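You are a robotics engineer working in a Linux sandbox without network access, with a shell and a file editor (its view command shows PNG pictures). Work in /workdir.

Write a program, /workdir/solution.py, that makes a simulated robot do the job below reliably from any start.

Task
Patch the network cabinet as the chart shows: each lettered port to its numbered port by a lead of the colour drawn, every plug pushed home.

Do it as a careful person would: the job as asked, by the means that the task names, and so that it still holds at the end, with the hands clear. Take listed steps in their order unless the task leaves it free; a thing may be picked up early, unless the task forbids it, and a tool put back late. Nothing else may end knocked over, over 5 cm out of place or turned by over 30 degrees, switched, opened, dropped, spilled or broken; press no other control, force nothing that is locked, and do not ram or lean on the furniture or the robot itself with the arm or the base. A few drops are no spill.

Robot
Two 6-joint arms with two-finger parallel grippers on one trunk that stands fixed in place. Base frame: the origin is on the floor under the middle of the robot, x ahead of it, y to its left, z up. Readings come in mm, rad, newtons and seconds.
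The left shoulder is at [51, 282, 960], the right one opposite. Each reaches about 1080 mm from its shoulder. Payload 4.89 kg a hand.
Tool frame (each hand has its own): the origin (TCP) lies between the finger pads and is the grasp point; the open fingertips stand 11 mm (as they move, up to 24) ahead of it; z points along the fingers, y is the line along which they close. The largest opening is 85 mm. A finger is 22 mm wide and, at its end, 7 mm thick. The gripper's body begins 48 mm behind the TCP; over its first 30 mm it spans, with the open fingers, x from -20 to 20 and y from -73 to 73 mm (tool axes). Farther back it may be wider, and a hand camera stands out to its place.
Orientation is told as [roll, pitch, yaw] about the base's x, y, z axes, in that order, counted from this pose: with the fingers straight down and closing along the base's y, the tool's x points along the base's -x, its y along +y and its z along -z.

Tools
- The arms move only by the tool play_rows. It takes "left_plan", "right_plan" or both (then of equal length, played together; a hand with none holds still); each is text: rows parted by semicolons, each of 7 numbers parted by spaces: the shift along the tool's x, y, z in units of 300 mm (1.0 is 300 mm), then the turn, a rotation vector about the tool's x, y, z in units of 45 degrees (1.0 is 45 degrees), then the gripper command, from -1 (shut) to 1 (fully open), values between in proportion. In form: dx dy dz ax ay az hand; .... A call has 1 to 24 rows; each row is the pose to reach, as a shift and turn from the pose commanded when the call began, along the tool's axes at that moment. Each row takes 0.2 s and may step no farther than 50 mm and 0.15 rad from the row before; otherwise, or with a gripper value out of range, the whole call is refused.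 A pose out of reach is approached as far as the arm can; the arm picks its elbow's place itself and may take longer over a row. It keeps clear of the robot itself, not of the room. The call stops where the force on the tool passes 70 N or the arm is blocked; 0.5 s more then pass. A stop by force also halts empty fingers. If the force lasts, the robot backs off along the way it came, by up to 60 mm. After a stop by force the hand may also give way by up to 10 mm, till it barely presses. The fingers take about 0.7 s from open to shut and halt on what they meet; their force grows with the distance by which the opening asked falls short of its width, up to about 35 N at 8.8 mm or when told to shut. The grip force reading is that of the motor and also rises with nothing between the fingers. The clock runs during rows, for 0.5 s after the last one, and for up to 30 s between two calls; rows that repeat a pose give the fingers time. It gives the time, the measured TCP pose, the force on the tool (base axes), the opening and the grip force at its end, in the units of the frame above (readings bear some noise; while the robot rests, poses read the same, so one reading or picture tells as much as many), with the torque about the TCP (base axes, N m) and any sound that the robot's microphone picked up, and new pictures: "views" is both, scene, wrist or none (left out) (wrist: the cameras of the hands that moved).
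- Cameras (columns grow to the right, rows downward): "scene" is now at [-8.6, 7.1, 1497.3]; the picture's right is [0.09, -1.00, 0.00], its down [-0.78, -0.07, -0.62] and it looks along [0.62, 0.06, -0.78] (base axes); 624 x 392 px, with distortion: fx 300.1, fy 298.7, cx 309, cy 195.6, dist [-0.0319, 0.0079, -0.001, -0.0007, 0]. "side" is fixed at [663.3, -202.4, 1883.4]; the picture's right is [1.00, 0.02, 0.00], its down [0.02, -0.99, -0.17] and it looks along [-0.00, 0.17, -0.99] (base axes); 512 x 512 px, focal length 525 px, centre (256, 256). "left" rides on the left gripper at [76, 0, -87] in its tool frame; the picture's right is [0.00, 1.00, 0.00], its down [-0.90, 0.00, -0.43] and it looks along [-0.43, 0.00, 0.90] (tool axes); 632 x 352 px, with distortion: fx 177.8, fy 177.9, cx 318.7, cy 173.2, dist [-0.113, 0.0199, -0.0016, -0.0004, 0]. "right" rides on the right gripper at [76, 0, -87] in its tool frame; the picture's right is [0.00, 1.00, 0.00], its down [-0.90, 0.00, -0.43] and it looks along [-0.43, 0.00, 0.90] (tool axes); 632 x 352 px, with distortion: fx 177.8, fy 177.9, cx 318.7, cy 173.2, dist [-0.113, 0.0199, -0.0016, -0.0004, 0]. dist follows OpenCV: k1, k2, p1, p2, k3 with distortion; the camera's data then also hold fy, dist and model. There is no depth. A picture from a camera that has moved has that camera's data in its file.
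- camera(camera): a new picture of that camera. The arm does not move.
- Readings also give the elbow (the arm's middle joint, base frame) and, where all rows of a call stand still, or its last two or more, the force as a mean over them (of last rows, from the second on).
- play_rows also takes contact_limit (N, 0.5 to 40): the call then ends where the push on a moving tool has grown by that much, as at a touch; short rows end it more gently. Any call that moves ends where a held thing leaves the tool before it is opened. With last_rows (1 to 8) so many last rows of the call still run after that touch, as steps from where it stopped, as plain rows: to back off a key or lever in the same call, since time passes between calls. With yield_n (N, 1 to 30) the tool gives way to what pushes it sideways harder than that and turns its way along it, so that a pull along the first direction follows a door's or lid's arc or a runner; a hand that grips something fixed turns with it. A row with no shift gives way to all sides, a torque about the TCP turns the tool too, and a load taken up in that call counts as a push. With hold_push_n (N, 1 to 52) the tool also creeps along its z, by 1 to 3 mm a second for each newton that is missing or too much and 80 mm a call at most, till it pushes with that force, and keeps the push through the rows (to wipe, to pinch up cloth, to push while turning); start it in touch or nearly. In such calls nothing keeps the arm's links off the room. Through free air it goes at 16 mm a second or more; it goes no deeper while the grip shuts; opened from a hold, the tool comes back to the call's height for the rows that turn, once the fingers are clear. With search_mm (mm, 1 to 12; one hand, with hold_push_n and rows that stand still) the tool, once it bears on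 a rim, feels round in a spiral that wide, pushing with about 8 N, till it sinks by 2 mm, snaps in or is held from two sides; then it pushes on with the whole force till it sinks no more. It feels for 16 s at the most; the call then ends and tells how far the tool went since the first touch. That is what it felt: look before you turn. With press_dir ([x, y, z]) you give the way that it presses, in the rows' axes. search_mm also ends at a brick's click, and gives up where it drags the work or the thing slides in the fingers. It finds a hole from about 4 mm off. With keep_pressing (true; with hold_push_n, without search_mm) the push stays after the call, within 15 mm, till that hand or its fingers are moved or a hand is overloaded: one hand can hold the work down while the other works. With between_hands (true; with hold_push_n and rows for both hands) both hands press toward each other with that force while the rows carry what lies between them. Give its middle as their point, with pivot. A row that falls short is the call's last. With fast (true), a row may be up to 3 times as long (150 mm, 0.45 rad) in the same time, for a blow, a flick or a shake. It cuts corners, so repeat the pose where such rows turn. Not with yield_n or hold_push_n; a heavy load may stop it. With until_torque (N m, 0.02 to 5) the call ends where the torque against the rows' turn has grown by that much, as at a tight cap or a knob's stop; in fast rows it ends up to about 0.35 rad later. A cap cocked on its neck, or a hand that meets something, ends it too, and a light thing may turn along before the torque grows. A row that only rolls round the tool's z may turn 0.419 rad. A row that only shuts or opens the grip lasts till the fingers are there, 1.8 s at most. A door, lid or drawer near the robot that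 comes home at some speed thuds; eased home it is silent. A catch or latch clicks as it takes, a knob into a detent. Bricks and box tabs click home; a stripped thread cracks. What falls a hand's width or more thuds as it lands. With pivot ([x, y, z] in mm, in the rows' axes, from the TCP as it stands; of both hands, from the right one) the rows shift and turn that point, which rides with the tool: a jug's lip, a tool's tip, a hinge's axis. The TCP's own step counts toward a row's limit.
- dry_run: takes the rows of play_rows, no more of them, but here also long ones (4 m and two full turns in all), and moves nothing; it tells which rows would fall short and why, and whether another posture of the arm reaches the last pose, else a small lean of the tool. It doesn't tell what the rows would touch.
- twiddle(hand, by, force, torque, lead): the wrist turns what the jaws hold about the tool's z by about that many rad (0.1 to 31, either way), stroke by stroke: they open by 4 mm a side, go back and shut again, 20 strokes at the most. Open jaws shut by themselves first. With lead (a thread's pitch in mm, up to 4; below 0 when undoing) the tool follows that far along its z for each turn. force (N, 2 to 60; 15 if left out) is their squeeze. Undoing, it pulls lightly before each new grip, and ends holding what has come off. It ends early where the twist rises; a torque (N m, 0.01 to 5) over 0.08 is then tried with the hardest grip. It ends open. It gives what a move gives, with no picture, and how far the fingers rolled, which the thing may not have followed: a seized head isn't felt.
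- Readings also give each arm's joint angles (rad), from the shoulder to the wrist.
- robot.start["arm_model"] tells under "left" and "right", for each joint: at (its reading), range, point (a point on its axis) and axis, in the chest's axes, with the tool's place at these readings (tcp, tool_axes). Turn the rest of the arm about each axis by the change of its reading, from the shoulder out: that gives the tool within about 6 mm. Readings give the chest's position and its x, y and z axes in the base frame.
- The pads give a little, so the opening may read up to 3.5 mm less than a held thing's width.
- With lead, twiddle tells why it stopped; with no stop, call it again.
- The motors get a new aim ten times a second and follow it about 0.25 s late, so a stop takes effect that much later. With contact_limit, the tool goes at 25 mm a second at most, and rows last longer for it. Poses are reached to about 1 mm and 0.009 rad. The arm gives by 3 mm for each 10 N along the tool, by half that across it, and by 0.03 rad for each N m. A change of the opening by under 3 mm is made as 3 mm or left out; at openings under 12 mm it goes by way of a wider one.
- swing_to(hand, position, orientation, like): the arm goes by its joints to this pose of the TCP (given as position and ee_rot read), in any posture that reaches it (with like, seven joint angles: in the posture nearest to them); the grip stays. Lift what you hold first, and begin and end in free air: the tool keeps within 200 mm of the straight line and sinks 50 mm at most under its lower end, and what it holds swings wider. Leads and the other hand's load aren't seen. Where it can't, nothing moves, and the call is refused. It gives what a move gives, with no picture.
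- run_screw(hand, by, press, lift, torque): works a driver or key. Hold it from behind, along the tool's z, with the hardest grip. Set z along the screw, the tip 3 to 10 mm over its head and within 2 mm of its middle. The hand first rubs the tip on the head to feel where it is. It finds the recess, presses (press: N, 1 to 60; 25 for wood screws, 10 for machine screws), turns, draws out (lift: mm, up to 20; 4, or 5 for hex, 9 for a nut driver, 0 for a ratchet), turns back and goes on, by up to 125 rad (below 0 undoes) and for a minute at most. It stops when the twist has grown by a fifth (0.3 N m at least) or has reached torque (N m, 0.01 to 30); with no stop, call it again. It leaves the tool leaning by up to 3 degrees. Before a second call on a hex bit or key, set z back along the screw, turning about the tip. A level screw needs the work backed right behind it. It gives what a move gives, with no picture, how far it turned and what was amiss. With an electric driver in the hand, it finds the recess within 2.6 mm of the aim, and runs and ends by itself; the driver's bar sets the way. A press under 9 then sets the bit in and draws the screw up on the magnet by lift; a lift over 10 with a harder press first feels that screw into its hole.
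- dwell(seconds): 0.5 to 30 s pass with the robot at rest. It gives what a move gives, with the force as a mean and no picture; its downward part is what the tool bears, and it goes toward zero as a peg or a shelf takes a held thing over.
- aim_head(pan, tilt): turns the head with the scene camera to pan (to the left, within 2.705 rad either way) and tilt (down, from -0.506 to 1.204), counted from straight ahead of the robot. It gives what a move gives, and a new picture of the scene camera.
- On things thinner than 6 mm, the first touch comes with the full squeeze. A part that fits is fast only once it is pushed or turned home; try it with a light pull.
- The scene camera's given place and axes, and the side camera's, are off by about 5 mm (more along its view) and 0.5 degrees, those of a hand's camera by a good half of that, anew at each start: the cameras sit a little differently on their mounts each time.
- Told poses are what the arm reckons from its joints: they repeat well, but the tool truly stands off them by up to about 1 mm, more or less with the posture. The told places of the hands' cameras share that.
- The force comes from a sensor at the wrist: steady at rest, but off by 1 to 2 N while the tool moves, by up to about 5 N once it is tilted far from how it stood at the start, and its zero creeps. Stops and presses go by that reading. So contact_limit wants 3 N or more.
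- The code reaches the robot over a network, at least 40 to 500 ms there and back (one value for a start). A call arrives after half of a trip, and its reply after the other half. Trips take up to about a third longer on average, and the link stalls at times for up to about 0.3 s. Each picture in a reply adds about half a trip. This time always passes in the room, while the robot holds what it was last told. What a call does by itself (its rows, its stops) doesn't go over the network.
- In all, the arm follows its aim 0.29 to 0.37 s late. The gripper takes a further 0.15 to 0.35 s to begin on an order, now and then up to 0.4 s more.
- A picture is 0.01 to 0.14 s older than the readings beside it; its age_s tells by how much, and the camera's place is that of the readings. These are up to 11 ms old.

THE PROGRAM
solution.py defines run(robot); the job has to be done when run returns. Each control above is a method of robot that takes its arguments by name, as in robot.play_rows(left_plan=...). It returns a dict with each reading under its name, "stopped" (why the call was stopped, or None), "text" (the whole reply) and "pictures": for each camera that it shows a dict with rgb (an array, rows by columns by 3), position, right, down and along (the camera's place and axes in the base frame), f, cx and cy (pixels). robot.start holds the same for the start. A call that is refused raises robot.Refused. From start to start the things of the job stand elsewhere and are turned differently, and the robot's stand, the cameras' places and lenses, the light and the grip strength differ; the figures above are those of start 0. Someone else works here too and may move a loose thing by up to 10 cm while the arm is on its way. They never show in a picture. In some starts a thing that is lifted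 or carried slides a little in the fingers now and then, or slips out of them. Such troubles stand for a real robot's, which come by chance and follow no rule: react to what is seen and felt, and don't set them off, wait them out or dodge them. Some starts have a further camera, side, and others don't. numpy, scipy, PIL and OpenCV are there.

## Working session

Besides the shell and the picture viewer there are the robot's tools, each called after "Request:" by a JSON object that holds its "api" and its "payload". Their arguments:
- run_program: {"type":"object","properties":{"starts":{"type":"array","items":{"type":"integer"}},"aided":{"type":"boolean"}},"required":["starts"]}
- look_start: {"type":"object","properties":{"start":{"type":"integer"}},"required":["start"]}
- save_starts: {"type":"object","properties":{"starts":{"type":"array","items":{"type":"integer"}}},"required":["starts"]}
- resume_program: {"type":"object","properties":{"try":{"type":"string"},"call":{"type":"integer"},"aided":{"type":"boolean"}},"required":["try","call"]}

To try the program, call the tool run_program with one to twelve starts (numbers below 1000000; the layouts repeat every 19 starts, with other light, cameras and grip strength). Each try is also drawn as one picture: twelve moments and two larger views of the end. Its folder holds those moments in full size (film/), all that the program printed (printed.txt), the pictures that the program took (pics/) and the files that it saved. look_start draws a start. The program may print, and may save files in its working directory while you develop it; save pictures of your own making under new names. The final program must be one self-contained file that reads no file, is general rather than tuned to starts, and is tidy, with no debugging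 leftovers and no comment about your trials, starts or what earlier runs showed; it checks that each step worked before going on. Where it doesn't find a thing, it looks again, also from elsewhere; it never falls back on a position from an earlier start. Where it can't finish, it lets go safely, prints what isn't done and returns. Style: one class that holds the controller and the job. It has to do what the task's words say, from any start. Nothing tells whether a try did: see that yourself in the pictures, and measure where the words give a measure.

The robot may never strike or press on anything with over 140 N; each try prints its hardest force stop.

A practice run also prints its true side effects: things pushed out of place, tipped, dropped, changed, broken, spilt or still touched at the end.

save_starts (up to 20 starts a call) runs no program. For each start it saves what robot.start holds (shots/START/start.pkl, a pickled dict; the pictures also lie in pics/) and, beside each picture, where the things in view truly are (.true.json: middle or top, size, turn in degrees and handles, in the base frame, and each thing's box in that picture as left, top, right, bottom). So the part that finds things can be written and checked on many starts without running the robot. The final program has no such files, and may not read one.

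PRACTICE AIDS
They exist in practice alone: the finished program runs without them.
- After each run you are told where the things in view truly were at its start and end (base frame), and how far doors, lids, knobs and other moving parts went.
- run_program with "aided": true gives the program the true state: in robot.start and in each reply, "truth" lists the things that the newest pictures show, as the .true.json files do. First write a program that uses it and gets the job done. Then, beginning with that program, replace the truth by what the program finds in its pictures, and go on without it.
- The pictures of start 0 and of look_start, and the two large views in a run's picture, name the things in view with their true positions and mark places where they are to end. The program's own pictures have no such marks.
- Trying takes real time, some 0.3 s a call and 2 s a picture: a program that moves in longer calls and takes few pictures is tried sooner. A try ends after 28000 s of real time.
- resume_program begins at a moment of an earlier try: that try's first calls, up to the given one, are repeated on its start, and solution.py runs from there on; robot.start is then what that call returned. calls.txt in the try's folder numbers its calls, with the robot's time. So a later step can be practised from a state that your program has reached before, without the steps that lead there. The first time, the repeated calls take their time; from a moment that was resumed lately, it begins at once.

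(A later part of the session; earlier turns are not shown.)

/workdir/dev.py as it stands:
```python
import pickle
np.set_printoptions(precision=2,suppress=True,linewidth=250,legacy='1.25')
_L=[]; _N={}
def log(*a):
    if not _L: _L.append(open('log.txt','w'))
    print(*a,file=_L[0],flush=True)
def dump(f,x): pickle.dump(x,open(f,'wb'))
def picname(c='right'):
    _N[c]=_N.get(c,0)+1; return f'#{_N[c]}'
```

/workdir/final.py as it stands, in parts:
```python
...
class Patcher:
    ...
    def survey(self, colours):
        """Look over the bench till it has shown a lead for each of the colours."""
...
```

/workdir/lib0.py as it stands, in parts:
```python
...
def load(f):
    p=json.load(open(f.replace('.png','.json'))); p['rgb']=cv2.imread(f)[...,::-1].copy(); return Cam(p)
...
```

View /workdir/runs/010_start27/film.png

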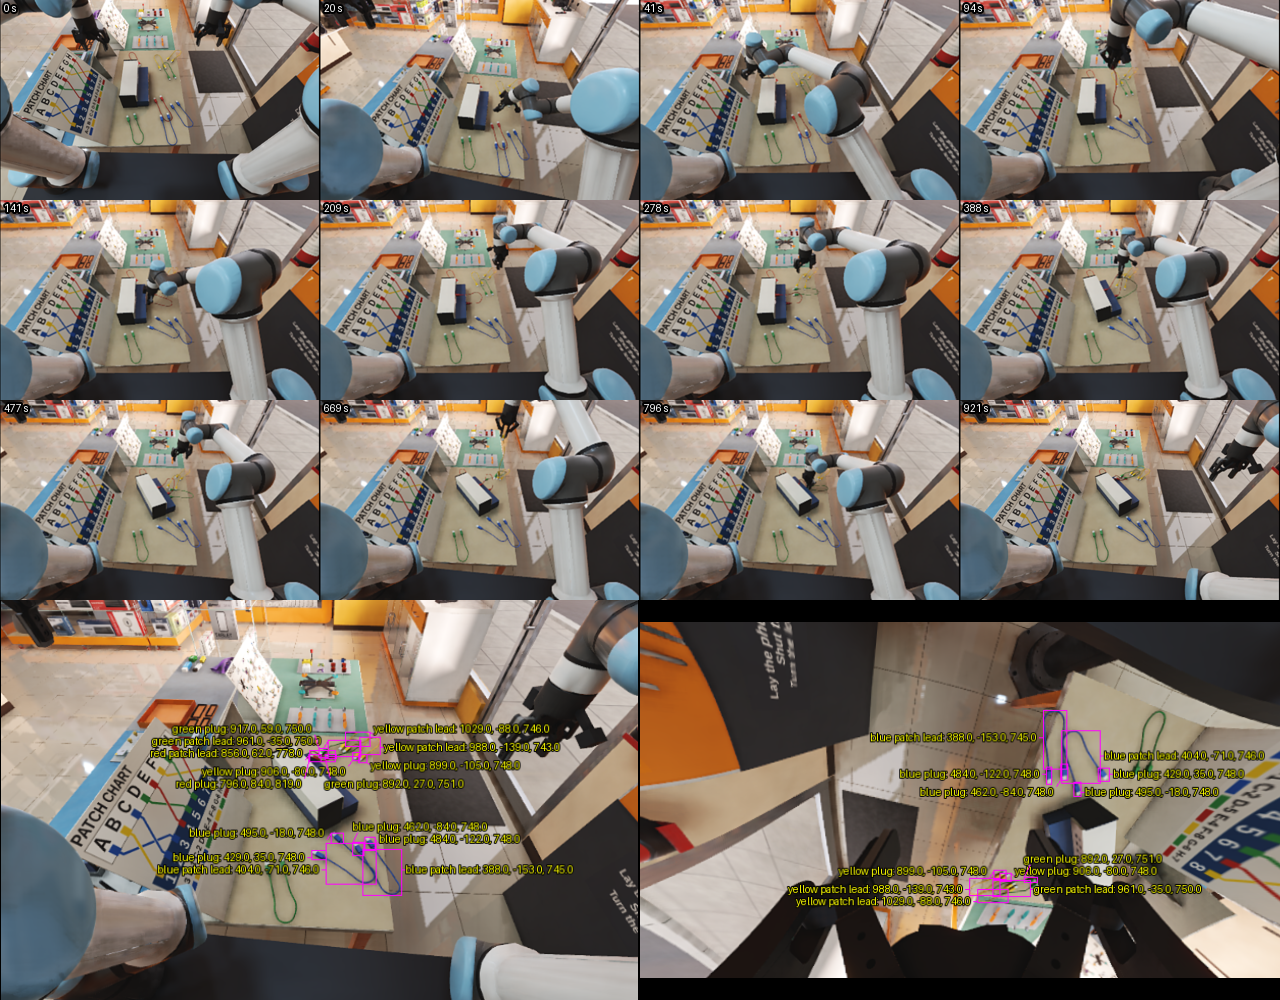

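```bash
cd /workdir && cat > ev.sh <<'EOF'
#!/bin/bash
# compact events: ev.sh run start
grep -E "^(LOWER|UPPER|PARK|  grip|  landed|  fit|  !!|  stage|  not|  inhand|  search|  heard|cabinet|survey|  turn)" /workdir/runs/$1_start$2/log.txt | sed -E 's/the force on the tool changed by as much as was/F/; s/ +/ /g; s/\[ /[/g; s/\. /.0 /g; s/\.0([] ])/\1/g; s/ along / a/; s/ skew 0 / /; s/ short / sh/; s/ crowd / c/; s/ off \[.*//; s/\[[-0-9. ]*\] (-?[0-9.]+) (True|False)/l\1 \2/; s/True/T/; s/False/F/; s/^survey.*/V/; s/^cabinet.*/C/; s/ stop / /' | awk '/!! /{n++; if(n>2) next} !/!! /{n=0} /^(LOWER|UPPER|PARK)/{printf "\n"} {printf "%s;", $0}' | cut -c1-${W:-260}; echo
EOF
chmod +x ev.sh; ./ev.sh 010 25
```

```text
C;V;
LOWER 1 blue -1 44.5; fit [-80.3 165.7 6 ] [0.01 0.01 -2.03] 0.2; grip 13.9 a-4 l0.15 T sh0.3 c0.0; inhand [-0.15 1.11] tilt 0.012 0.34; landed -47 26 -0.41 1 F; landed -26 -155 -1.63 1 F; landed 29 -168 -1.63 0.88 F; landed -7 -306 2.56 0.61 F; !! F at [-67 5
LOWER 1 blue -1 161.4; fit [-56.4 16.2 4.6] [0.03 -0.03 -0.07] 0.33; grip 3.3 a-36 l0.15 F sh-0.2 c0.0; stage -1.0;
LOWER 1 blue -1 230.7; fit [-75 6.1 5 ] [0.07 -0.02 0.02] 0.37; grip 3.3 a-36 l0.15 F sh0.1 c0.0; stage -1.0;
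LOWER 1 blue -1 301.8; fit [-76.1 9.6 5.2] [0.07 -0.04 0.02] 0.32; grip 13.9 a-20 l0.15 F sh0.2 c0.01; stage -1.0;
LOWER 1 blue -1 371.8; fit [-75 4.8 6.3] [-0.02 0.07 -0.04] 0.18; grip 13.9 a-4 l0.15 T sh-0.4 c0.0; inhand [0.2 1.39] tilt -0.042 0.42; landed -42 112 -0.23 1 0.04;
UPPER 10 458.5; fit [-38.4 -33 7 ] [0.03 0.11 -0.32] 0.19; grip 13.9 a-4 l0.18 T sh-0.4 c0.0; inhand [-0.79 0.59] tilt 0.282 0.79;
UPPER 10 507.1; fit [-62.9 -35.6 7.6] [0.03 0.14 -0.5 ] 0.2; grip 13.9 a-4 l0.14 T sh-0.1 c0.0; inhand [-1.03 0.91] tilt 0.167 0.83;
UPPER 10 556.1; fit [-58.4 -14.4 7.6] [-0.01 0.14 -0.41] 0.23; grip 13.9 a-4 l0.14 T sh0.4 c0.0; inhand [-0.98 0.49] tilt 0.176 0.81;
UPPER 10 605.6; fit [-65.4 -60.2 7.9] [-0.01 0.13 -0.63] 0.24; grip 13.9 a-4 l0.13 T sh-0.1 c0.0; inhand [-1.37 0.62] tilt 0.183 0.82;
LOWER 2 blue -1 653.7; fit [29.7 242 6.4] [0.01 0.01 -1.51] 0.17; grip 13.9 a-4 l0.15 T sh0.2 c0.0; inhand [0.22 0.84] tilt 0.008 0.37; landed -48 107 -0.23 1 0.01;
UPPER 8 738.7; fit [-46.8 -63.8 5.7] [-0.02 -0.02 -0.46] 0.19; grip 13.9 a-4 l0.15 T sh-0.3 c0.0; inhand [-0.57 0.21] tilt 0.128 0.81;
LOWER 0 yellow 1 790.6; fit [-121 -158 5.2] [0.04 -0.02 1.46] 0.24; grip 13.9 a-4 l0.15 T sh0 c0.0; inhand [-0.78 0.89] tilt 0.089 0.51; landed -43 112 0.29 1 0.0;
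UPPER 9 881.0; fit [-41 217.1 5.1] [0.03 -0.04 0.49] 0.29; grip 13.9 a-4 l0.15 T sh0.4 c0.0; inhand [0.9 0.51] tilt 0.041 0.71;
LOWER 3 red -1 930.5; fit [101.9 209.4 6.1] [0.01 0 -1.71] 0.13; grip 13.9 a-4 l0.15 T sh0.2 c0.0; inhand [0.36 1.16] tilt 0.093 0.42; landed -49 109 -0.41 1 0.0;
UPPER 12 1017.9; fit [-47.1 -93.7 6.5] [-0.04 -0.01 -0.48] 0.2; grip 13.9 a-4 l0.15 T sh-0.1 c0.0; inhand [-0.34 -0.62] tilt 0.136 0.72;
LOWER 4 green -1 1064.3; fit [-51.5 -247.4 6 ] [-0 0.02 -0.81] 0.35; grip 13.9 a-4 l0.15 T sh-0.5 c0.0; inhand [-0.54 0.89] tilt 0.062 0.6; landed -59 110 -0.23 0.78 0.02;
UPPER 11 1147.7; fit [-56.5 -129 6.4] [-0.04 0.02 -0.46] 0.41; grip 13.9 a-4 l0.15 T sh-0.4 c0.0; inhand [-0.14 -0.33] tilt 0.179 0.75;
UPPER 11 1201.3; fit [-65.3 -126.1 5.6] [0.06 0.04 -0.51] 0.42; grip 13.9 a-4 l0.16 T sh-0.1 c0.0; inhand [1.56 0.06] tilt -0.194 0.82;
UPPER 11 1254.0; fit [-64.4 -102.2 7.5] [0.12 0.15 -0.39] 0.4; grip 13.9 a-4 l0.15 T sh-0.4 c0.0; inhand [1.44 0.21] tilt -0.108 0.75; !! it sank and bears again, or is held from two sid at [39 14 108.]; search [4.7 -0.6 -1.8] None;
UPPER 11 1334.0; fit [-65.4 -150.1 5.9] [0.03 0.03 -0.65] 0.43; grip 13.9 a-4 l0.15 T sh-0.3 c0.0; inhand [0.93 -0.16] tilt -0.161 0.78;
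LOWER 5 green -1 1384.1; not there;
LOWER 5 green -1 1407.5; not there;
LOWER 5 green -1 1432.8; not there;
LOWER 5 green -1 1458.4; fit [224.2 210.7 5.2] [0 0 -1.96] 0.17; grip 13.9 a-4 l0.15 T sh0.5 c0.0; stage 1.0;
LOWER 5 green -1 1535.1; fit [-74.6 -129 5.6] [0.05 -0.03 0.05] 0.2; grip 13.9 a-4 l0.15 T sh-0.3 c0.0; inhand [-0.5 1.09] tilt 0.108 0.53; landed -50 96 -0.23 0.66 0.0;
UPPER 14 1620.2; fit [-44.1 -140.3 7.1] [-0.01 0.1 -0.41] 0.39; grip 13.9 a-4 l0.18 T sh-0.4 c0.0; inhand [-1.08 -1.02] tilt 0.367 0.63;
UPPER 14 1669.0; fit [-64.3 -157.6 6.6] [-0 0.11 -0.66] 0.34; grip 13.9 a-4 l0.18 T sh0.4 c0.0; inhand [-0.75 -1.12] tilt 0.365 0.63;
UPPER 14 1717.6; fit [-61.1 -132.2 6.8] [0.04 0.12 -0.52] 0.33; grip 13.9 a-4 l0.12 T sh0.2 c0.0; inhand [0.8 -0.95] tilt -0.094 0.77;
LOWER 6 red -1 1763.4;
PARK yellow [-15 256 0.] 1774.8; fit [-7.1 -202.8 5 ] [-0.07 -0.01 1.29] 0.24; grip 13.9 a-4 l0.15 T sh0.3 c0.0; fit [172.6 -244.3 5.5] [0 0.01 1.71] 0.16; grip 13.9 a-4 l-0.3 F sh-0.3 c0.0; stage -1.0;
LOWER 6 red -1 1921.1; fit [-74.1 -144.4 9 ] [-0.04 0.22 0 ] 0.23; grip 13.9 a-4 l0.14 T sh-0.5 c0.01; !! F at [-74 -142 154.]; !! F at [-79 -147 149.];
LOWER 6 red -1 1991.9; fit [-73.7 -147.1 9 ] [-0.02 0.21 -0.04] 0.16; !! F at [-76 -147 36.]; grip 2.6 a-4 l0.13 T sh7.9 c0.0;
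LOWER 6 red -1 2023.7; fit [-71.9 -217.7 6.6] [-0.03 -0.01 -0.23] 0.2; grip 13.9 a-4 l0.15 T sh0.2 c0.0; stage 1.0;
LOWER 6 red -1 2093.6; fit [-82.4 -178.2 8.3] [-0.07 0.18 -0.11] 0.16; grip 13.9 a-4 l0.18 T sh-0 c0.0; inhand [-0.16 1.19] tilt 0.067 0.55; landed -31 73 0.29 0.9 0.16;
LOWER 6 red -1 2207.2; fit [-55.9 -204.7 5.9] [0.07 0.02 -0.04] 0.2; grip 13.9 a-4 l0.15 T sh-0.2 c0.0; stage 1.0;
LOWER 6 red -1 2276.8; fit [-63.4 -126.9 16.4] [-0.11 0.29 -0.02] 0.55; grip 13.9 a-4 l0.14 T sh-0.3 c0.01; inhand [2.43 1.43] tilt -0.036 0.89; landed -29 54 0.29 0.95 F; !! F at [-45 -75 54.];
LOWER 6 red -1 2391.1; fit [-41.9 -136 15.2] [-0.1 0.4 -0.13] 0.45; grip 13.9 a-4 l0.18 T sh-0.2 c0.0; inhand [1.65 0.76] tilt -0.076 0.57; !! it sank and bears again, or is held from two sid at [-29 -75 58.]; search [3.5 -0.5 1.5] None;
UPPER 15 2486.2; fit [-44.8 -184.3 7.8] [0.02 0.17 -0.3 ] 0.23; grip 13.9 a-4 l0.17 T sh0.8 c0.0; inhand [0.55 -0.09] tilt -0.101 0.82;
LOWER 7 yellow -1 2535.2;C; fit [12.7 249.3 7.6] [0.02 0.18 -1.79] 0.23; grip 13.9 a-4 l0.17 T sh-0.3 c0.0; inhand [0.21 0.86] tilt 0.138 0.6; landed -47 110 -0.23 0.92 0.0;
UPPER 13 2633.7; fit [-45.5 -216.4 6.2] [0 0.01 -0.45] 0.27; grip 13.9 a-4 l0.15 T sh0.3 c0.0; inhand [3.37 0.63] tilt 0.132 0.73;
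```

```bash
cd /workdir && for s in 21 23 35 37 20; do echo "== $s"; grep survey runs/010_start$s/log.txt | head -1 | cut -c1-100; W=230 ./ev.sh 010 $s | grep -E "^(LOWER 6|PARK)" | head -5; done; grep -E "survey|cand" runs/010_start37/log.txt | tail -8 | cut -c1-200
```

```text
== 21
survey 8 [4 4 4 4] [(0, -44, 199), (0, 1, 204), (0, 195, -222), (0, 235, -205), (1, -101, -168), (1,
LOWER 6 red -1 822.9; fit [194.3 -220.1 4.8] [-0 -0.02 1.97] 0.15; !! F at [171 -213 63.]; !! F at [171 -213 63.]; grip 0 a6 l-0.26 F sh35.7 c0.0;
LOWER 6 red -1 872.5; fit [194.5 -220.6 5.6] [-0.01 -0.03 1.97] 0.14; !! F at [173 -215 67.]; !! F at [172 -214 68.]; grip 0 a-4 skew -0.25 l-0.29 F sh41.6 c0.0;
LOWER 6 red -1 920.4; fit [194.4 -220.6 6 ] [-0.01 -0.06 1.98] 0.13; !! F at [175 -224 65.]; !! F at [175 -224 63.]; grip 0 a-20 l-0.33 F sh38.1 c0.0;
LOWER 6 red -1 967.2; fit [235.7 -201.7 8.7] [-0.02 -0 1.97] 0.12; !! the arm was blocked (forearm on something outsid at [239 -159 60.]; !! the arm was blocked (forearm on something outsid at [240 -162 62.]; grip 0 a6 skew -0.5 l
LOWER 6 red -1 1012.1; fit [235.6 -202.5 7 ] [-0.02 0.04 1.98] 0.14; !! the arm was blocked (forearm on something outsid at [240 -160 64.]; !! the arm was blocked (forearm on something outsid at [243 -164 77.]; grip 0 a-4 skew -0.
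== 23
survey 11 [4 3 4 4] [(0, 65, 233), (0, 108, 233), (0, 202, -251), (0, 241, -268), (1, -41, -268), (1
LOWER 6 red -1 1012.7;
PARK yellow [-84 238 0.] 1026.5; fit [-13.6 -196.5 6.1] [-0.05 -0.03 1.3 ] 0.16; grip 14 a-4 l0 T sh0.3 c0.0; fit [203.2 -250.3 7.6] [-0.02 0.01 1.17] 0.18; !! the arm was blocked (forearm on something outsid at [226 -190 65.]; !!
LOWER 6 red -1 1149.9; fit [203.3 -251.3 5.6] [-0 -0.05 1.16] 0.14; !! F at [195 -218 63.]; !! F at [195 -220 63.]; grip 0 a6 l-0.49 F sh34.8 c0.0;
LOWER 6 red -1 1203.5;C; fit [199.2 -259.8 5.3] [0.01 -0.04 1.14] 0.15; !! F at [186 -231 77.]; !! F at [186 -230 77.]; grip 0 a-4 skew 0.5 l-0.34 F sh54.5 c0.0;
LOWER 6 red -1 1261.6; !! the arm was blocked (forearm on something outsid at [240 -219 80.]; fit [238.7 -278 6.6] [-0.02 0.03 1.13] 0.12; !! the arm was blocked (forearm on something outsid at [241 -220 81.]; !! the arm was block
== 35
survey 8 [4 4 4 4] [(0, -28, 231), (0, 8, 215), (0, 153, -210), (0, 197, -205), (1, -86, -159), (1, 
LOWER 6 red -1 886.9; fit [152.1 -209.2 5.5] [-0.01 -0.02 1.65] 0.15; !! F at [142 -210 53.]; grip 0 a-4 l-0.07 F sh25.9 c0.0;
LOWER 6 red -1 927.3; fit [152.5 -208.7 4.6] [-0.03 -0.01 1.65] 0.16; !! F at [147 -217 58.]; !! F at [147 -217 58.]; grip 0 a-20 l-0.2 F sh31.6 c0.0;
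LOWER 6 red -1 970.5; fit [152.2 -209 5.3] [-0.02 -0.03 1.65] 0.14; !! F at [138 -204 52.]; grip 0 a6 l-0 F sh26 c0.0;
LOWER 6 red -1 1011.2; fit [195.5 -206.3 6.1] [-0.03 -0.04 1.67] 0.17; !! F at [179 -216 68.]; !! F at [178 -216 68.]; grip 0 a-20 l-0.26 F sh40 c0.0;
LOWER 6 red -1 1060.8; fit [151.9 -209.3 6.1] [-0.01 -0 1.65] 0.15; !! F at [146 -229 57.]; !! F at [147 -232 48.]; grip 0 a-36 l-0.26 F sh21.7 c0.0;
== 37
survey 8 [4 4 4 4] [(0, -62, 200), (0, -17, 208), (0, 179, -201), (0, 223, -187), (1, -129, -231), (
LOWER 6 red -1 1043.5;
PARK yellow [-152 221 0.] 1055.2; fit [9.7 -224.7 6.2] [-0.05 -0.02 1.51] 0.19; grip 14.1 a-4 l0 T sh0.1 c0.0;
LOWER 6 red -1 1139.7;V;V;V;V;
LOWER 6 red -1 1303.4;
LOWER 6 red -1 1316.0;V;V;V;V;
== 20
survey 8 [4 4 4 4] [(0, -43, 234), (0, -2, 224), (0, 77, -214), (0, 121, -222), (1, -127, -160), (1,
LOWER 6 red -1 895.6;
PARK yellow [-149 195 0.] 907.2; fit [-22 -203.7 6.7] [-0 -0.02 1.26] 0.19; grip 13.9 a6 l0.01 F sh0.4 c0.0; fit [77.6 -215.1 7.4] [0.01 -0 1.41] 0.13; !! F at [66 -211 46.]; grip 0 a-4 l-0.15 F sh18.7 c0.0;
LOWER 6 red -1 1019.4; fit [77.9 -215 6.5] [-0.01 -0.01 1.41] 0.13; grip 14.9 a-20 l-0.22 F sh1.5 c0.0; stage -1.0; !! F at [-89 -145 32.];
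LOWER 6 red -1 1106.4; fit [-73.5 -216.5 5.2] [0.05 -0.01 -0.28] 0.22; grip 13.9 a-4 l0.15 T sh-0.1 c0.0; stage 1.0;
LOWER 6 red -1 1172.3; fit [-80.3 -192 8.2] [0 0.18 -0.17] 0.22; grip 13.9 a-4 l0.17 T sh-0.3 c0.0; inhand [0.25 -0 ] tilt 0.017 0.53; landed -52 134 -0.48 0.98 0.0;
  cand [ 182. -200.] 1.0 side -1.0 None True
  cand [ 183. -202.] 0.98 side -1.0 None True
  cand [ 183. -200.] 0.99 side -1.0 None True
  cand [ 226. -187.] 0.35 side 1.0 None True
survey 8 [2 0 0 2] [(0, 180, -201), (0, 223, -187), (3, -181, 219), (3, -110, 215)]
survey 8 [2 0 0 2] [(0, 180, -201), (0, 223, -187), (3, -181, 218), (3, -110, 214)]
survey 8 [2 0 0 2] [(0, 181, -200), (0, 223, -187), (3, -181, 219), (3, -109, 215)]
survey 8 [2 0 0 2] [(0, 179, -202), (0, 223, -187), (3, -182, 219), (3, -111, 217)]
```

```bash
cd /workdir && cat mont.py | head -20; python3 - <<'EOF'
import pickle,numpy as np,cv2
ims=[]
for s in (2,4,16,18):
    st=pickle.load(open(f'/workdir/shots/{s}/start.pkl','rb')); P=st['pictures']; print(s,list(P),st['left_position'],st['left_elbow'])
    ims.append(np.hstack([P['scene']['rgb'][:352],P['left']['rgb']]))
cv2.imwrite('/tmp/m.png',np.vstack(ims)[...,::-1])
m=st['arm_model']['left']
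for k in m: print(k,np.round(m[k],2).tolist())
EOF
```

```text
import sys,cv2,numpy as np
def mont(files,out,cols,scale=1.0):
    ims=[cv2.imread(f) for f in files]
    ims=[cv2.resize(i,None,fx=scale,fy=scale,interpolation=cv2.INTER_CUBIC if scale>1 else cv2.INTER_AREA) for i in ims]
    h=max(i.shape[0] for i in ims);w=max(i.shape[1] for i in ims)
    rows=(len(ims)+cols-1)//cols
    M=np.zeros((rows*h,cols*w,3),np.uint8)
    for k,i in enumerate(ims):
        r,c=divmod(k,cols);M[r*h:r*h+i.shape[0],c*w:c*w+i.shape[1]]=i
        cv2.putText(M,'/'.join(files[k].split('/')[-3::2]),(c*w+3,r*h+14),0,0.45,(0,255,255),1)
    cv2.imwrite(out,M)
if __name__=='__main__':
    mont(sys.argv[4:],sys.argv[1],int(sys.argv[2]),float(sys.argv[3]))
2 ['scene', 'right', 'left', 'side'] [521.4, 206.4, 1106.9] [58.9, 413.0, 1385.1]
4 ['scene', 'right', 'left', 'side'] [520.2, 208.4, 1107.4] [57.1, 412.9, 1385.1]
16 ['scene', 'right', 'left', 'side'] [633.1, 294.3, 1053.9] [148.1, 414.0, 1375.8]
18 ['scene', 'right', 'left', 'side'] [343.5, 180.7, 1114.8] [-81.1, 460.9, 1359.0]
at [0.33, -0.35, 0.0, 1.93, 1.58, 1.57, 0.33]
range [[-2.97, 2.97], [-1.66, 1.95], [0.0, 0.0], [0.03, 2.86], [-1.15, 4.76], [-2.97, 2.97], [-3.05, 3.05]]
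point [[60.0, 420.0, 0.0], [15.1, 289.5, 0.0], [15.1, 289.5, 0.0], [-80.8, 461.0, 399.0], [289.9, 333.5, 396.8], [248.6, 213.4, 396.8], [343.3, 180.9, 297.0]]
axis [[0.0, 0.0, -1.0], [0.33, 0.95, 0.0], [0.0, 0.0, 0.0], [0.33, 0.95, 0.0], [-0.33, -0.95, 0.0], [0.95, -0.33, 0.0], [-0.0, 0.0, 1.0]]Traceback (most recent call last):
  File "<stdin>", line 8, in <module>
    return _wrapfunc(a, 'round', decimals=decimals, out=out)
    return _wrapit(obj, method, *args, **kwds)
    result = getattr(arr, method)(*args, **kwds)
numpy._core._exceptions._UFuncOutputCastingError: Cannot cast ufunc 'multiply' output from dtype('float64') to dtype('bool') with casting rule 'same_kind'
```

View /tmp/m.png

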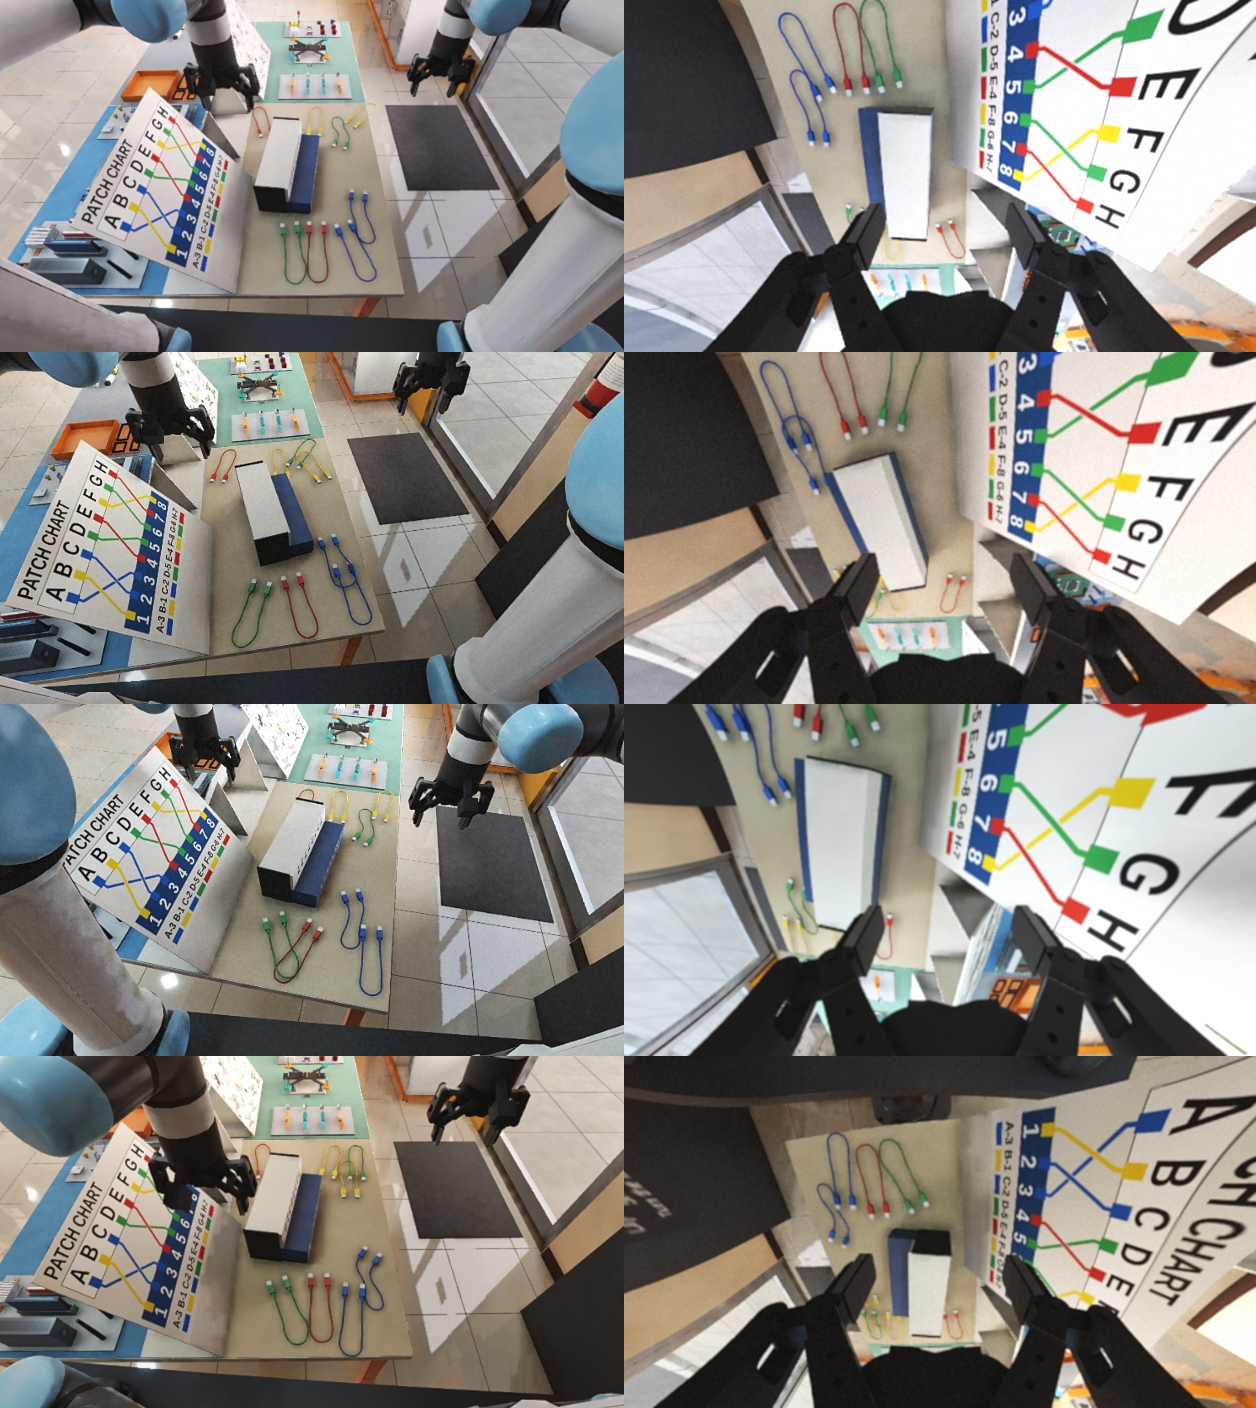

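```bash
cd /workdir && ls && wc -l src/*.py dev.py && cat build.sh
```

```text
build.sh
cabs.pkl
crop.py
dev.py
devsol.py
dl.py
ev.sh
ex.py
final.py
fit.pkl
lg.sh
lib0.py
mont.py
pics
pk.py
plugs.pkl
pm.py
prr.py
runs
shots
sm.py
solution.py
src
src_009
start0
t1.py
t10.py
t11.py
t12.py
t13.py
t14.py
t2.py
t3.py
t4.py
t5.py
t6.py
t7.py
t8.py
t9.py
tri.py
v
vis.py
   56 src/p0_head.py
  117 src/p1_geom.py
   66 src/p2_chart.py
   47 src/p3_cab.py
   69 src/p4_ports.py
  167 src/p5_plugs.py
   89 src/p6_arm.py
   40 src/p7_plan.py
  675 src/p9_job.py
    9 dev.py
 1335 total
#!/bin/bash
cd /workdir; cat src/p[0-8]*.py > vis.py; cat src/p*.py | grep -v '# DEV$' > final.py; cat src/p*.py dev.py > devsol.py
if [ "$1" = final ]; then cp final.py solution.py; else cp devsol.py solution.py; fi
```

```bash
cd /workdir && cat src/p0_head.py src/p1_geom.py src/p6_arm.py src/p7_plan.py
```

```text
"""Patch a network cabinet as its chart shows.

The head camera reads the chart.  The right hand's camera finds the cabinet, its ports and the
leads, and the right hand plugs the leads in one by one, lower port first.  Lengths are in mm.
"""
from itertools import combinations, product
from types import SimpleNamespace

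import cv2
import numpy as np
from scipy import ndimage
from scipy.optimize import least_squares, linear_sum_assignment
from scipy.spatial.transform import Rotation

COLOURS = ("red", "green", "blue", "yellow")
RED, GREEN, BLUE, YELLOW = range(4)
TINT_RAMPS = ((0.22, 0.52), (0.12, 0.38), (0.08, 0.38), (0.30, 0.54))
LETTERS = "ABCDEFGH"
UP = np.array([0.0, 0.0, 1.0])
TOOL_DOWN = np.diag([-1.0, 1.0, -1.0])
ELBOW = 3
RIGHT_BASE = np.array([60.0, -420.0, 960.0])
CAMERA_SEAT = np.array([76.0, 0.0, -87.0])
USUAL_BENCH_HEIGHT = 745.0      # only seeds the search; the bench is then measured

# The cabinet's frame: origin on the bench under the middle of the lower face, x into the
# cabinet, y along the rows toward port 1, z up.  Ports 0-7 are numbered, 8-15 lettered.
PITCH = 30.0
PORTS = np.array([[back, (3.5 - column) * PITCH, height]
                  for back, height in ((0.0, 35.0), (65.0, 90.0)) for column in range(8)])
SWITCH_BOX = np.array([[0.0, -150.0, 0.0], [65.0, 150.0, 63.0]])
PANEL_BOX = np.array([[65.0, -155.0, 0.0], [160.0, 155.0, 123.0]])

# A plug's frame: origin in the middle of its coloured boot, x toward its pale nose, z up.
BOOT = np.array([[-12.0, -6.5, -5.6], [12.0, 6.5, 5.6]])
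NOSE = np.array([[12.0, -5.9, -4.0], [25.0, 5.9, 4.0]])
RELIEF = np.array([[x, r * np.cos(a), r * np.sin(a)] for x, r in ((-12, 4.8), (-26, 2.2))
                   for a in np.arange(8) * np.pi / 4])
PLUG_BOX = np.array([[-18.0, -7.0, -6.0], [25.0, 7.0, 6.0]])

# The hand in the tool's frame, as (depth along the fingers, half thickness, half width).
FINGERTIP = 24.0
HAND_SHAPE = np.array([(-140, 45, 45), (-100, 38, 50), (-80, 24, 69), (-48, 20, 55), (-30, 15, 46),
                       (-12, 11, 31), (5, 11, 23), (22, 11, 19)])
GRIP_PLACES = (-4.0, 6.0, -20.0, 19.0, -36.0, -60.0)    # along a plug; the first suits a port
SNUG, WIDE = 21.0, 85.0         # the fingers' openings round a plug and for looking

CARRY_HEIGHT = 420.0            # a lead that is held this high hangs clear of everything
LAYING_PATH = ((65, 0, CARRY_HEIGHT), (65, 0, 340), (50, 0, 290), (0, 0, 180), (0, 0, 60))
HOME_DEPTH = 13.5               # how deep a plug's tip goes into a port
SURVEY_SPOTS = ((-90, 270), (120, 270), (-100, 0), (-90, -230), (130, -210), (230, -120),
                (200, 100), (20, 380), (-200, 150), (-200, -130), (20, -350))

# Where the chart's lines bend, from the letters' patches (0) to the legend's swatches (1).
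LINE_TOP, LINE_FOOT = 0.085, 0.455


# ---------------------------------------------------------------- geometry and pictures

def turn(axis, angle):
    return Rotation.from_euler(axis, angle).as_matrix()


def wrap(angle):
    return (angle + np.pi) % (2 * np.pi) - np.pi


def heading_of(vector):
    return np.arctan2(vector[1], vector[0])


def ramp(value, low, high):
    return np.clip((value - low) / (high - low), 0.0, 1.0)


def grid(xs, ys, zs):
    return np.array(np.meshgrid(xs, ys, zs, indexing="ij"), float).reshape(3, -1).T


def corners(box):
    return grid(*box.T)


def in_base(frame, points):
    """Points of a frame (origin, axes) in the base frame."""
    return frame[0] + np.asarray(points, float) @ frame[1].T


def in_frame(frame, points):
    return (np.asarray(points, float) - frame[0]) @ frame[1]


def nudged(pose, change):
    """A pose shifted along, and then turned about, its own axes."""
    change = np.r_[change, np.zeros(3)]
    return in_base(pose, change[:3]), pose[1] @ cv2.Rodrigues(change[3:6])[0]


def angle_between(one, other):
    return np.linalg.norm(cv2.Rodrigues(one[1].T @ other[1])[0])


def raised(pose, height):
    return pose[0] + height * UP, pose[1]


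def tool_axes(heading, lean=0.0, roll=0.0):
    """Fingers down, the camera looking along the heading, fingertips leaning that way and left."""
    return turn("z", heading) @ turn("x", roll) @ turn("y", -lean) @ TOOL_DOWN


def make_view(picture, mount=np.zeros(6)):
    """A picture with its camera model and soft colour masks; mount corrects the camera's seat."""
    u, _, vt = np.linalg.svd(np.array([picture[k] for k in ("right", "down", "along")], float))
    rgb = np.asarray(picture["rgb"], np.float32)
    r, g, b = np.moveaxis(rgb, 2, 0)
    level = rgb.max(2) + 10
    tints = np.array([r - np.maximum(g, b) - 0.5 * np.maximum(g - b, 0), g - np.maximum(r, b),
                      b - np.maximum(r, g), np.minimum(r, g) - b]) / level
    masks = np.array([ramp(tint, *limits) for tint, limits in zip(tints, TINT_RAMPS)])
    white = rgb.min(2)
    pale = ramp(white / (cv2.medianBlur(white.astype(np.uint8), 45) + 5.0), 1.03, 1.25)
    view = SimpleNamespace(
        told=(np.array(picture["position"], float), u @ vt), rgb=rgb, tints=tints, masks=masks, pale=pale,
        K=np.array([[picture["f"], 0, picture["cx"]],
                    [0, picture.get("fy", picture["f"]), picture["cy"]], [0, 0, 1.0]]),
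        dist=np.array(picture.get("dist", np.zeros(5)), float))
    return seated(view, mount)


def seated(view, mount):
    """The view with its camera shifted and turned by mount, in the camera's own axes."""
    position, axes = view.told
    view.position = position + mount[:3] @ axes
    view.axes = Rotation.from_rotvec(mount[3:]).as_matrix() @ axes
    return view


def project(view, points):
    local = (np.asarray(points, float) - view.position) @ view.axes.T
    depth = np.maximum(local[..., 2], 1e-3)
    x, y = np.clip(local[..., 0] / depth, -4, 4), np.clip(local[..., 1] / depth, -4, 4)
    k1, k2, p1, p2, k3 = view.dist
    r2 = x * x + y * y
    gain = np.maximum(1 + r2 * (k1 + r2 * (k2 + r2 * k3)), 0.5)
    column = x * gain + 2 * p1 * x * y + p2 * (r2 + 2 * x * x)
    row = y * gain + p1 * (r2 + 2 * y * y) + 2 * p2 * x * y
    return np.stack([column, row], -1) * np.diag(view.K)[:2] + view.K[:2, 2]


def on_level(view, pixels, height):
    """Where the rays through the pixels meet a horizontal plane."""
    flat = cv2.undistortPointsIter(np.asarray(pixels, float).reshape(-1, 1, 2), view.K, view.dist,
                                   None, None, (cv2.TERM_CRITERIA_COUNT, 30, 0)).reshape(-1, 2)
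    rays = np.c_[flat, np.ones(len(flat))] @ view.axes
    return view.position + rays * ((height - view.position[2]) / np.minimum(rays[:, 2:], -1e-3))


def sample(image, pixels, outside=0.0):
    return ndimage.map_coordinates(image, [pixels[..., 1], pixels[..., 0]], order=1, cval=outside)


def peaks(image, size, least):
    """Pixels (column, row) of the local maxima, the highest first."""
    rows, columns = np.nonzero((image >= ndimage.maximum_filter(image, size)) & (image > least))
    order = np.argsort(-image[rows, columns])
    return np.c_[columns, rows][order].astype(float)


def placed(points, origins, headings):
    """The points of a level model at each origin and heading: origins x headings x points x 3."""
    return origins[:, None, None] + np.einsum("hij,pj->hpi", turn("z", headings[:, None]), points)


# ---------------------------------------------------------------- the arm

def arm_pose(model, joints):
    """The tool's place and axes in the chest's frame, and their derivatives by the joints."""
    place, axes, pivots = np.zeros(3), np.eye(3), []
    for point, axis, change in zip(model.point, model.axis, joints - model.at):
        pivots.append((place + axes @ point, axes @ axis))
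        spin = cv2.Rodrigues(axis * change)[0]
        place, axes = place + axes @ (point - spin @ point), axes @ spin
    tcp = place + axes @ model.tcp
    points, directions = np.array(pivots).transpose(1, 2, 0)
    jacobian = np.vstack([np.cross(directions, tcp[:, None] - points, axis=0), 200 * directions])
    return tcp, axes @ model.tool_axes, jacobian


def solve_arm(model, joints, position, axes):
    """Joint angles for a tool pose, going on from the given ones; None if out of easy reach."""
    stretched = 0
    for _ in range(40):
        tcp, reached, jacobian = arm_pose(model, joints)
        error = np.r_[position - model.chest - tcp, 200 * cv2.Rodrigues(axes @ reached.T)[0][:, 0]]
        if np.linalg.norm(error) < 0.5:
            joints = np.r_[joints[:-1], wrap(joints[-1])]
            inside = np.all((joints >= model.low) & (joints <= model.high))
            return joints if inside else None
        step = jacobian.T @ np.linalg.solve(jacobian @ jacobian.T + 25 * np.eye(6), error)
        joints = joints + step * min(1.0, 0.5 / np.abs(step).max())
        stretched += joints[ELBOW] < 0.1
        if stretched > 3:
            break
        joints[ELBOW] = max(joints[ELBOW], 0.1)
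    return None


def make_arm_model(start, hand):
    told = {key: np.array(value, float) for key, value in start["arm_model"][hand].items()}
    margin = np.where(told["range"][:, 0] < told["range"][:, 1], 0.06, 0.0)
    low, high = told["range"][:, 0] + margin, told["range"][:, 1] - margin
    low[ELBOW] = 0.2
    return SimpleNamespace(at=told["at"], point=told["point"], axis=told["axis"], tcp=told["tcp"],
                           tool_axes=told["tool_axes"].T, low=low, high=high,
                           chest=np.array(start["chest position"], float))


def tool_heading(pose):
    """The tool's heading, unwrapped so that it stays within the wrist's turning range."""
    position, axes = pose
    outward = heading_of(position - RIGHT_BASE) - 0.17
    return outward + wrap(heading_of(np.cross(axes[:, 1], UP)) - outward)


def between(start, end, share):
    """A pose on the way from one to another, turning the way that the wrist can."""
    first, last = tool_heading(start), tool_heading(end)
    near, far = turn("z", -first) @ start[1], turn("z", -last) @ end[1]
    lean = near @ cv2.Rodrigues(share * cv2.Rodrigues(near.T @ far)[0])[0]
    return start[0] + share * (end[0] - start[0]), turn("z", first + share * (last - first)) @ lean


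def path_rows(waypoints, step):
    """Poses along the waypoints, each within a row's limits of the one before."""
    poses = []
    for start, end in zip(waypoints, waypoints[1:]):
        swing = 10 * angle_between(start, between(start, end, 0.1))
        count = int(np.ceil(max(np.linalg.norm(end[0] - start[0]) / step, swing / 0.14, 1)))
        poses += [between(start, end, (i + 1) / count) for i in range(count)]
    return poses


def hand_points(pose):
    """Points on the outside of the nearly shut hand and its camera, in the base frame."""
    depths = np.linspace(HAND_SHAPE[0, 0], HAND_SHAPE[-1, 0], 19)
    sizes = np.array([np.interp(depths, HAND_SHAPE[:, 0], column) for column in HAND_SHAPE.T[[1, 2, 0]]]).T
    hand = (sizes[:, None] * grid([-1, 0, 1], np.linspace(-1, 1, 7), [1])).reshape(-1, 3)
    return in_base(pose, np.vstack([hand, CAMERA_SEAT + grid([-20, 20], [-45, 0, 45], [0, -25])]))


def gap_to_cabinet(cabinet, points):
    local = in_frame(cabinet, points)
    return min(np.linalg.norm(local - np.clip(local, *box), axis=1).min() for box in (SWITCH_BOX, PANEL_BOX))


def eased(pose, amount):
    """A pose that is easier to reach: the wrist leans toward the shoulder, and then draws in."""
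    inward = (RIGHT_BASE - pose[0]) * [1, 1, 0]
    inward /= np.linalg.norm(inward)
    lean = min(amount, 0.6)
    return pose[0] + 300 * (amount - lean) * inward, cv2.Rodrigues(lean * np.cross(UP, inward))[0] @ pose[1]


# ---------------------------------------------------------------- the order of work

def in_zone(place, link, margin=0.0):
    """Whether a place of the cabinet's frame lies where a link's loop and its free plug come to lie."""
    beside = (place[1] - PORTS[link.lower, 1]) * link.side
    return -135 - margin < place[0] < 15 + margin and -60 - margin < beside < 150 + margin


def leeway(place, links):
    """About how many of the links can be made before a plug at a place is in the way."""
    first = next((count for count, link in enumerate(links) if in_zone(place, link, 15)), len(links))
    return 4 * np.sqrt(first) + np.linalg.norm(place - PORTS[links[0].lower] + [70, 0, 0]) / 400


def plan_links(chart, plugs):
    """Order the links so that the filled ports form one growing block, with few leads in its way.

    The plugs are (colour, place).  A link's side is that of its lower port on which no loops stand.
    """
    def ordered(sides):
        numbers = [sides[1:].count(1)]
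        for side in sides[1:]:
            numbers.append(min(numbers) - 1 if side > 0 else max(numbers) + 1)
        return [SimpleNamespace(lower=number, upper=8 + letter, colour=colour, side=side)
                for wanted, side in zip(numbers, sides) for letter, number, colour in chart if number == wanted]

    def clutter(links):
        left, total = list(range(len(plugs))), 0.0
        for count, link in enumerate(links):
            used = sorted((i for i in left if plugs[i][0] == link.colour),
                          key=lambda i: leeway(plugs[i][1], links[count:]))[:2]
            blocking = [i for i in left if i not in used and in_zone(plugs[i][1], link)]
            left = [i for i in left if i not in used + blocking]
            total += (len(blocking) * (1 + 8 / (1 + count ** 2)) + 0.2 * (link.side > 0)
                      + 0.3 * sum(in_zone(plugs[i][1], link, 25) for i in left))
        return total

    return min(map(ordered, product((-1, 1), repeat=len(chart))), key=clutter)
```

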